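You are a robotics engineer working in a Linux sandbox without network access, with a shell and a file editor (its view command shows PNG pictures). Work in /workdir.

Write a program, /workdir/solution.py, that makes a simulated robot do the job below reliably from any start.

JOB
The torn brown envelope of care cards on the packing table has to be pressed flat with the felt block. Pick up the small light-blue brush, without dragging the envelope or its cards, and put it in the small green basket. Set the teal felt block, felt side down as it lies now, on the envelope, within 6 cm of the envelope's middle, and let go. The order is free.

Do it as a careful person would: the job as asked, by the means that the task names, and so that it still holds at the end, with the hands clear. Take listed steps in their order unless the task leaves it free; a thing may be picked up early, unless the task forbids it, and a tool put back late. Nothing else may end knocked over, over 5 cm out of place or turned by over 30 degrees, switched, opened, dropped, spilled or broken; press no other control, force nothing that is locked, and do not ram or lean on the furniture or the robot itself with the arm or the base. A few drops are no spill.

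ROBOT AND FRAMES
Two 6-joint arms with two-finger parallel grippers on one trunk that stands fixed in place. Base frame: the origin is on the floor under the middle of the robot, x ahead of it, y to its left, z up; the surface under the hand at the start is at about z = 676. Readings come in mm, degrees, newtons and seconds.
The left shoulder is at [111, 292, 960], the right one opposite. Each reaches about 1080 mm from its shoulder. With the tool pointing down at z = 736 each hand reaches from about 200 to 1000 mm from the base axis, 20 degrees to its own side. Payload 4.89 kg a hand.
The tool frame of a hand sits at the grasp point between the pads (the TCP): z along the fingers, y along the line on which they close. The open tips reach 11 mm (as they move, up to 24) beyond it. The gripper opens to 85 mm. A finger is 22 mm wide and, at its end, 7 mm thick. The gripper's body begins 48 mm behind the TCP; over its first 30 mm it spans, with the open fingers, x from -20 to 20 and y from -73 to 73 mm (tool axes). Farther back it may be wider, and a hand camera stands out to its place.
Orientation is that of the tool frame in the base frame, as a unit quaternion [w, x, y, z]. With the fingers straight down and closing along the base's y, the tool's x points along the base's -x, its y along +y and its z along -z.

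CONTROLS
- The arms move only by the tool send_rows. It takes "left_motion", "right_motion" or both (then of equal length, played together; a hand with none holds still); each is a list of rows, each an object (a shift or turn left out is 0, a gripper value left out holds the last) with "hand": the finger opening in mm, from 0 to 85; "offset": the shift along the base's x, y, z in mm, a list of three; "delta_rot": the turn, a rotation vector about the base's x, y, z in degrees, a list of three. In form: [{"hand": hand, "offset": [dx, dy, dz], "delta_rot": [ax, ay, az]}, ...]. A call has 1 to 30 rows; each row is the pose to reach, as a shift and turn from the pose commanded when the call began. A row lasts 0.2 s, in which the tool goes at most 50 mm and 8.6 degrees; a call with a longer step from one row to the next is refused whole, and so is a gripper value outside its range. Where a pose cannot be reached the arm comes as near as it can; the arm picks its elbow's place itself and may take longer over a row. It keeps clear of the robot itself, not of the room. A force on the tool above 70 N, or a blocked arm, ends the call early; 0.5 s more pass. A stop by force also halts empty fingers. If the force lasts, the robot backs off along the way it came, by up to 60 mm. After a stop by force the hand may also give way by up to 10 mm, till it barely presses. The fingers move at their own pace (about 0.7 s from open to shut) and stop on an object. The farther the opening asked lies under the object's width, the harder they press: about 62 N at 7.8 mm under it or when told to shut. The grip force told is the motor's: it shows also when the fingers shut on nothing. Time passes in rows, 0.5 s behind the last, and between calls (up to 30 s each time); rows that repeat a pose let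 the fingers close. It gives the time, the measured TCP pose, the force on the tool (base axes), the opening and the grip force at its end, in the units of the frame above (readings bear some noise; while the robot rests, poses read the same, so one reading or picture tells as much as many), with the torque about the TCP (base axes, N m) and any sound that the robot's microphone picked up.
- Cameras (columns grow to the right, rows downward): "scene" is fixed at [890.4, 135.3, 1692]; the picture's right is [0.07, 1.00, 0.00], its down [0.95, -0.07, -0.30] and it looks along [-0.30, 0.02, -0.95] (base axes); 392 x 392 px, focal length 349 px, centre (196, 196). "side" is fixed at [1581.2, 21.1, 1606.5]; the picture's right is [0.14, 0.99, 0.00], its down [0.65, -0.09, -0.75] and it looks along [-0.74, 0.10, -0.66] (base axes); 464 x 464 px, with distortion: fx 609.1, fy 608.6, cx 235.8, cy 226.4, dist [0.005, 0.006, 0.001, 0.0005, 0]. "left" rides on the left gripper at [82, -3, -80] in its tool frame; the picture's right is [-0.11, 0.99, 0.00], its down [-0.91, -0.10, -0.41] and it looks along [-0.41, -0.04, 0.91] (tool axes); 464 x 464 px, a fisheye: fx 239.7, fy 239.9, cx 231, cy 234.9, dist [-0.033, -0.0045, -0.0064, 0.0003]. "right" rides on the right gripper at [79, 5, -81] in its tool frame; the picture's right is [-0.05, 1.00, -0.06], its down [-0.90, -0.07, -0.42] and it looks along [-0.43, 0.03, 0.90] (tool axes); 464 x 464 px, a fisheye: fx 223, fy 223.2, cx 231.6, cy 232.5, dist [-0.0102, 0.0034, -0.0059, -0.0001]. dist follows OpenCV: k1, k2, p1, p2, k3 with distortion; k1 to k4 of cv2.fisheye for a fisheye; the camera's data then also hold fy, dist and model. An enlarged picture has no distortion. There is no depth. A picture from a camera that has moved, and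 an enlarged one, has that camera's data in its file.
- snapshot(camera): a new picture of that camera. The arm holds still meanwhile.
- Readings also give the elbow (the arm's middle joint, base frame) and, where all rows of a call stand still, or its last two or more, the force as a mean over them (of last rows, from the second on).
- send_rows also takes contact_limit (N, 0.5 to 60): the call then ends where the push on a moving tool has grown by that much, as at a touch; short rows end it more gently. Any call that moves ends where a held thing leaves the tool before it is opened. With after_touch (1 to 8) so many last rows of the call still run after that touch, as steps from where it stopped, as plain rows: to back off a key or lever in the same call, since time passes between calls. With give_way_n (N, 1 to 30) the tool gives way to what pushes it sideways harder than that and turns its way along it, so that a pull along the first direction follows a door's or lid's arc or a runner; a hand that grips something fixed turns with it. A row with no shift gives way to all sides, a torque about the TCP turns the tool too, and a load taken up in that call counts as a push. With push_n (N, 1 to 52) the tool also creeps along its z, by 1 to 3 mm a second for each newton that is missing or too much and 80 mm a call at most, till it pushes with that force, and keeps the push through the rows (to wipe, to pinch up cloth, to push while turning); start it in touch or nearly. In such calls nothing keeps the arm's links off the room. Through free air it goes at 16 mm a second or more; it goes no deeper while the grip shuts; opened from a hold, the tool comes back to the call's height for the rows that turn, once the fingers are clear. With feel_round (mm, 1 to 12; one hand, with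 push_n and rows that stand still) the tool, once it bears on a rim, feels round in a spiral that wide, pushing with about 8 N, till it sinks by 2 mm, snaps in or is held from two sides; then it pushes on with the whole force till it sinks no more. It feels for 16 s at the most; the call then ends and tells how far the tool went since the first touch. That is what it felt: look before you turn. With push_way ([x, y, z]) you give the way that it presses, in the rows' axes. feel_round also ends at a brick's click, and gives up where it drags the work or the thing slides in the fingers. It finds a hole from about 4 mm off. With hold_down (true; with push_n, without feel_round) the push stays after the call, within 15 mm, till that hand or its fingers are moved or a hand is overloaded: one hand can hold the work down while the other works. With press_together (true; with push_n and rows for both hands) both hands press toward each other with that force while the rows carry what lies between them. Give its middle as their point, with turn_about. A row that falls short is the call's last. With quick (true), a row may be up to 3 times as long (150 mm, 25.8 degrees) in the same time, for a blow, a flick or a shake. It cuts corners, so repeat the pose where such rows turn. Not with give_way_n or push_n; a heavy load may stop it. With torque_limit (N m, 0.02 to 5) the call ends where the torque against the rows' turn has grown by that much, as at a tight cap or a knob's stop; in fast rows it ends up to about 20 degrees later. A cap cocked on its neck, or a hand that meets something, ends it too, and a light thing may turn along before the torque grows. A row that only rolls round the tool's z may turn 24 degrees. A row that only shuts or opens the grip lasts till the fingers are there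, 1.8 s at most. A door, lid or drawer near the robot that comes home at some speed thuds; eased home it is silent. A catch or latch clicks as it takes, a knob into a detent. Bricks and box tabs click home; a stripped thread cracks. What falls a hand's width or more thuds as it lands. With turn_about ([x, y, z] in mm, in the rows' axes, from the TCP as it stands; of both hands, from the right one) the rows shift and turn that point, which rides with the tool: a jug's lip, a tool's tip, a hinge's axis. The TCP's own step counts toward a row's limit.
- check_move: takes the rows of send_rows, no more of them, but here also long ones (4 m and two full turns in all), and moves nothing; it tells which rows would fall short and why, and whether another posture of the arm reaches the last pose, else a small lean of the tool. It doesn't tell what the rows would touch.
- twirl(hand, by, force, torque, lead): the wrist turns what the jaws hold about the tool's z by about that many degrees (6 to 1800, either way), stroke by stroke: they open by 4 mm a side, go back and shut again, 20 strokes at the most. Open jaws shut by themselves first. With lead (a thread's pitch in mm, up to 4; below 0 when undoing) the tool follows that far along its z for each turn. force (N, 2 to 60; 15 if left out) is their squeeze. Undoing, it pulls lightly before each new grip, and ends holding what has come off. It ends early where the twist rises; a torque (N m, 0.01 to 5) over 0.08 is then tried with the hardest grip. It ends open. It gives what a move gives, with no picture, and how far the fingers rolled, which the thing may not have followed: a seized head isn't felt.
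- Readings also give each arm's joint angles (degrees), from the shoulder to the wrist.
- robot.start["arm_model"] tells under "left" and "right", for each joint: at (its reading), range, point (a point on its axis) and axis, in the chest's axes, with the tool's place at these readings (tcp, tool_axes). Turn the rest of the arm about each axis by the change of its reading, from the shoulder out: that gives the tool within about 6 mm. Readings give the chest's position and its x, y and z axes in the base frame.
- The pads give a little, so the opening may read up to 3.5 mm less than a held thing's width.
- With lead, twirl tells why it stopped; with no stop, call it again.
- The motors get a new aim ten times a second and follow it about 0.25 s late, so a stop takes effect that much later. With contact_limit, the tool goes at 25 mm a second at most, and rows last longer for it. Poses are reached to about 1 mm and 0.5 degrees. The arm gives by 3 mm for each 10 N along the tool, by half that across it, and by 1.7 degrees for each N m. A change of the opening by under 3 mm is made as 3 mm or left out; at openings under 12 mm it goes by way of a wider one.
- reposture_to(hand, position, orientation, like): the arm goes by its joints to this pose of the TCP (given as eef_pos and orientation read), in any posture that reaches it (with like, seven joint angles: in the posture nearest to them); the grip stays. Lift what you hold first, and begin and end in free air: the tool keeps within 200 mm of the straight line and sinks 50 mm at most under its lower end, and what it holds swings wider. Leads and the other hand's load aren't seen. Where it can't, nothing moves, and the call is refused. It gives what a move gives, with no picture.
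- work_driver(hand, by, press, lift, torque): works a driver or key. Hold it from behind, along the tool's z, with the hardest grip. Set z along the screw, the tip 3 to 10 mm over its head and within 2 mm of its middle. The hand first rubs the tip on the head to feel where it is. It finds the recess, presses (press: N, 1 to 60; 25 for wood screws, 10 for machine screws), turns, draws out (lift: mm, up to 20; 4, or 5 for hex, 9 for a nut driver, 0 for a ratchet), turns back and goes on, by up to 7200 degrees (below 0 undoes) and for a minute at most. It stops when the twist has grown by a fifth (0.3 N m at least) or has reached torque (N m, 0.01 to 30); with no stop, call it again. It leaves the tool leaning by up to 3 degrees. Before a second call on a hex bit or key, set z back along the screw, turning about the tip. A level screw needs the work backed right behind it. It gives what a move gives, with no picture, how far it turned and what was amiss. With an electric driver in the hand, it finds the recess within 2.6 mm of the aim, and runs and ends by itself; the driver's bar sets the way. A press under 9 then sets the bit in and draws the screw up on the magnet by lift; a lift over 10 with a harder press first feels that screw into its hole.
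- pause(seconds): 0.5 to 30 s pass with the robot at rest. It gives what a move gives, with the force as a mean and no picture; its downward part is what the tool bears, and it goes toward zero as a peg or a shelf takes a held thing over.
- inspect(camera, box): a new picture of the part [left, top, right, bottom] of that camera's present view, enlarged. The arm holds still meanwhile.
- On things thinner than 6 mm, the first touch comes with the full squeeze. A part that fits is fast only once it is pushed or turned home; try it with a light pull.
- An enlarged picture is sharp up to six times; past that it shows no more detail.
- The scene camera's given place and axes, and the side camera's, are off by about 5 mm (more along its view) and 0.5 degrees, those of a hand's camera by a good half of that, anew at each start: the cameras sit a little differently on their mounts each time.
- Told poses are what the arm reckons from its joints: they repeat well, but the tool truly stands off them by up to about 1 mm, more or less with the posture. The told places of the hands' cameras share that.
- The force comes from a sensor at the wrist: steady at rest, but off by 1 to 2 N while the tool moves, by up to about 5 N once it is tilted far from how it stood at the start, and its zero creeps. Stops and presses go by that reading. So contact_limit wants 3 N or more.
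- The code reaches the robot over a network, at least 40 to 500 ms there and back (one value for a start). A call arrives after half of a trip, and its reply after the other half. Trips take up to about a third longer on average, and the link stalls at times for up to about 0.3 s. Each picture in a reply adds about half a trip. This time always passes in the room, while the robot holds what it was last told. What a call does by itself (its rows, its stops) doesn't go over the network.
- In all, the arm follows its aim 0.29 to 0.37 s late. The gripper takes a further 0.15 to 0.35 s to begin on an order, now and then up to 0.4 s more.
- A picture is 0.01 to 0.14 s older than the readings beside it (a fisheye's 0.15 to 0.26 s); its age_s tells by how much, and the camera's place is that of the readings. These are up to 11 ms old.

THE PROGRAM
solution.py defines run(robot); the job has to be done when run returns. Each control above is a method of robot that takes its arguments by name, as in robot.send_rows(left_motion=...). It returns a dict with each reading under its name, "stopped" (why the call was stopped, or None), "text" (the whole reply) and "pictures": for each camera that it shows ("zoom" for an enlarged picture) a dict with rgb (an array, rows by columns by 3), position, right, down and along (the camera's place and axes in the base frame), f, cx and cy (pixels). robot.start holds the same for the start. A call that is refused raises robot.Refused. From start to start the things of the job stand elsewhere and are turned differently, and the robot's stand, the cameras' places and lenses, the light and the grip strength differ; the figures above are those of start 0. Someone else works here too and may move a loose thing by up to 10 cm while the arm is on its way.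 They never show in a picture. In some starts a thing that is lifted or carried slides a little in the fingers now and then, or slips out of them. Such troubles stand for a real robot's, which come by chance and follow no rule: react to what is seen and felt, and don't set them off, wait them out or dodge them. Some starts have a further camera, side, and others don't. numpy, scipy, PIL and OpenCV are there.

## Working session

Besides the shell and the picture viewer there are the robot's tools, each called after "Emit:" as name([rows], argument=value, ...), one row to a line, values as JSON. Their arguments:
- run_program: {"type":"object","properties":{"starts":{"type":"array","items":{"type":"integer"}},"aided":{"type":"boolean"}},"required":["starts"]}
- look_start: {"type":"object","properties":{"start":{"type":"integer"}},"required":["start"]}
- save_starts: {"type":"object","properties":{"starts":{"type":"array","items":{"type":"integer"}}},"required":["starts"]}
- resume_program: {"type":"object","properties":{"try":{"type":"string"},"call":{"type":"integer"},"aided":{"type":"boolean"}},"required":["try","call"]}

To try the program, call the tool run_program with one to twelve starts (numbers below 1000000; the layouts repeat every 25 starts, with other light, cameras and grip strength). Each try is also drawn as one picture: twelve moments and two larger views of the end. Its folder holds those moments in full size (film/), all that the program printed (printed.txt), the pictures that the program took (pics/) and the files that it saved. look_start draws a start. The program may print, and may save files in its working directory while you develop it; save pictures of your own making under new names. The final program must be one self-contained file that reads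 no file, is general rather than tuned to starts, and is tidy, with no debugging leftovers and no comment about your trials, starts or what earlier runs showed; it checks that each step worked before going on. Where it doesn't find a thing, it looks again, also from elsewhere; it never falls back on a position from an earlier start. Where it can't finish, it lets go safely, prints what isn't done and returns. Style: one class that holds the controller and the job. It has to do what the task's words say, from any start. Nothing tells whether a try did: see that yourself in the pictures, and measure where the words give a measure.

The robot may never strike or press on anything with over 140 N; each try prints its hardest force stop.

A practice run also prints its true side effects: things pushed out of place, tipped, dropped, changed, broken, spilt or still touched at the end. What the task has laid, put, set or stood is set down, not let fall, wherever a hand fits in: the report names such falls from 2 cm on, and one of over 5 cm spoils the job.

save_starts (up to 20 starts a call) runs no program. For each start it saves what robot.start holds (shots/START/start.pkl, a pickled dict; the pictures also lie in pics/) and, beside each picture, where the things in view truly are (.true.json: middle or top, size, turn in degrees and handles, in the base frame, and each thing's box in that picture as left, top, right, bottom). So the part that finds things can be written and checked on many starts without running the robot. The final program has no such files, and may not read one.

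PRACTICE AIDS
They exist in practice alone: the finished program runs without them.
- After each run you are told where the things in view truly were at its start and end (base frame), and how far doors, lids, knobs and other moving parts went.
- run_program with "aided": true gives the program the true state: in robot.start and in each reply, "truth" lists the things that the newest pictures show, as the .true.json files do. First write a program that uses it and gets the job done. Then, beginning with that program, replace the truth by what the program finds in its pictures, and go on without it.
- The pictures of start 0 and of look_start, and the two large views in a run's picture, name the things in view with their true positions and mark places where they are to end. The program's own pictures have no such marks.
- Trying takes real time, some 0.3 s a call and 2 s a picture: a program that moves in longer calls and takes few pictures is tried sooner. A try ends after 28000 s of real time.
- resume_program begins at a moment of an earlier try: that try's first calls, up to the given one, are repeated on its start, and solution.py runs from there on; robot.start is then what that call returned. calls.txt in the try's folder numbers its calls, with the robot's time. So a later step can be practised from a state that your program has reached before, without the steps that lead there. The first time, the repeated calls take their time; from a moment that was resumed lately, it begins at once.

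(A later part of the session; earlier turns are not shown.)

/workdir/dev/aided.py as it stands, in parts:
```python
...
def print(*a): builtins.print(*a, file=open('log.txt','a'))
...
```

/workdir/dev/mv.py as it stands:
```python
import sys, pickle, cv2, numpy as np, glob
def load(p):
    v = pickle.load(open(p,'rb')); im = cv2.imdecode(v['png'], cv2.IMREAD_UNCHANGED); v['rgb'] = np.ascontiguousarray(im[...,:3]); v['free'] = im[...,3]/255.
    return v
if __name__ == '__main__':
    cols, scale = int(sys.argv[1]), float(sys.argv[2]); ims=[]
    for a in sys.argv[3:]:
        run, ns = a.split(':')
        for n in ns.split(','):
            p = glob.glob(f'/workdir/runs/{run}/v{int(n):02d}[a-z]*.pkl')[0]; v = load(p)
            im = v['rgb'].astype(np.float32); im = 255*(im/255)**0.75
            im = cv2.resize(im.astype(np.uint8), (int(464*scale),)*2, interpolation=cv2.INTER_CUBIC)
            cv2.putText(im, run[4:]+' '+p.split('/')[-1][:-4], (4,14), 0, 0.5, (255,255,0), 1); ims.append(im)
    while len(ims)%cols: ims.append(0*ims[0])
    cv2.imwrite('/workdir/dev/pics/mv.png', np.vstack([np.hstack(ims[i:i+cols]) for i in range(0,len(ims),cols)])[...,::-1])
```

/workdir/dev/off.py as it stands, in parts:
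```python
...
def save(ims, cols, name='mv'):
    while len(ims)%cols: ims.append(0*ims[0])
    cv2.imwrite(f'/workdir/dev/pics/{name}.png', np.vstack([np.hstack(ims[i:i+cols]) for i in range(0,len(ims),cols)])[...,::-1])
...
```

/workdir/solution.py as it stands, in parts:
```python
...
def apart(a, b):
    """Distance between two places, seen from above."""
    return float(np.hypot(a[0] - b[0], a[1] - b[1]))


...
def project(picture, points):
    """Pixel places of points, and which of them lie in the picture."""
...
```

```bash
cd /workdir/dev; cat > t.py <<'E'
from off import *
import json
END={412:((556,-12,793),(874,286,791),(866,283)),413:((525,-225,784),(887,-39,783),(879,-35)),414:((560,-99,789),(899,163,788),(892,161)),415:((631,-215,780),(987,1,782),(979,6)),416:((548,-265,763),(893,-56,761),(885,-53)),417:((538,-303,798),(901,-97,795),(895,-90)),418:((541,-261,786),(906,-67,784),(901,-60)),419:((531,-90,715),(831,176,714),(825,170)),420:((556,-164,702),(860,75,703),(852,68)),421:((560,-126,794),(912,115,793),(909,113)),422:((621,-247,688),(932,-49,689),(926,-44)),423:((592,-200,686),(896,12,684),(886,15))}
ims=[]
for s,(br,bl,env) in END.items():
    print(s,round(S.apart(bl,env),1),end='; ')
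    ps=sorted(glob.glob(f'/workdir/runs/027_start{s}/pics/*zoom.png'))[-4:]
    for pt in (bl,br):
        best=None
        for p in ps:
            if int(p.split('/')[-1][:3])<20: continue
            d={k:(np.array(v) if isinstance(v,list) else v) for k,v in json.load(open(p[:-4]+'.json')).items()}; d['rgb']=cv2.imread(p)[...,::-1].copy()
            px=S.project(d,np.array(pt,float))[0]; n=len(d['rgb']); e=np.abs(px-n/2).max()+60*abs(d['along'][2])
            if best is None or e<best[0]: best=(e,d['rgb'],px,n)
        _,im,px,n=best; h=n//3; c=np.clip(px.astype(int),h,n-h); im=cv2.resize(im[c[1]-h:c[1]+h,c[0]-h:c[0]+h],(240,240),interpolation=cv2.INTER_AREA); cv2.putText(im,str(s),(4,14),0,.5,(255,255,0),1); ims.append(im)
save(ims,6)
E
python3 t.py; md5sum ../solution.py ../runs/027_start412/solution.py
```

```text
412 8.5; 413 8.9; 414 7.3; 415 9.4; 416 8.5; 417 9.2; 418 8.6; 419 8.5; 420 10.6; 421 3.6; 422 7.8; 423 10.4; 20ff400d9138797fbaa47618424c7346  ../solution.py
20ff400d9138797fbaa47618424c7346  ../runs/027_start412/solution.py
```

View /workdir/dev/pics/mv.png

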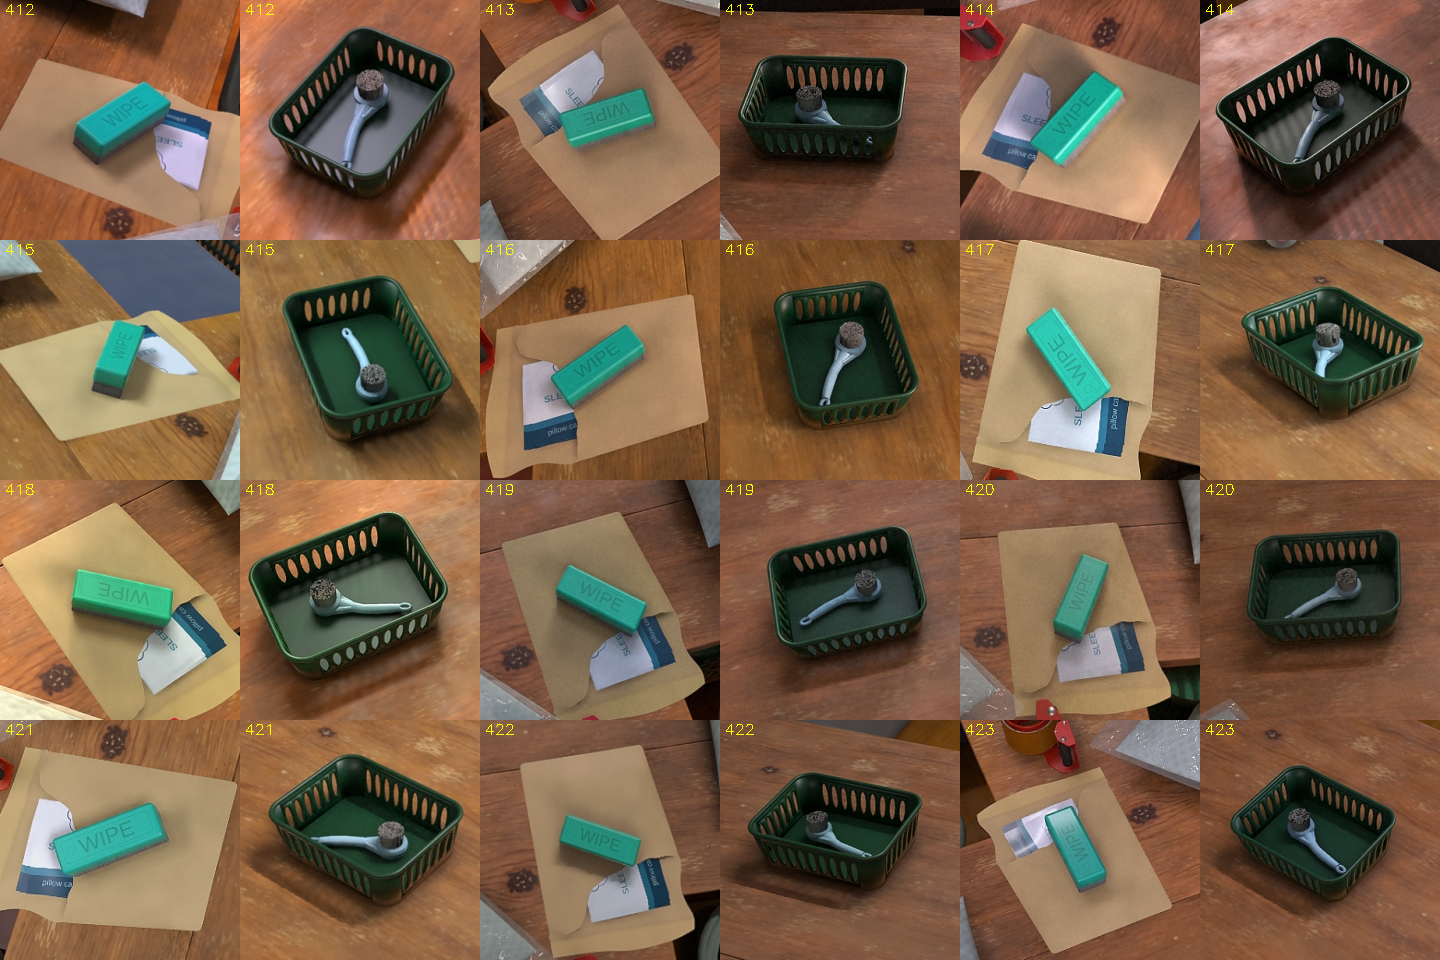

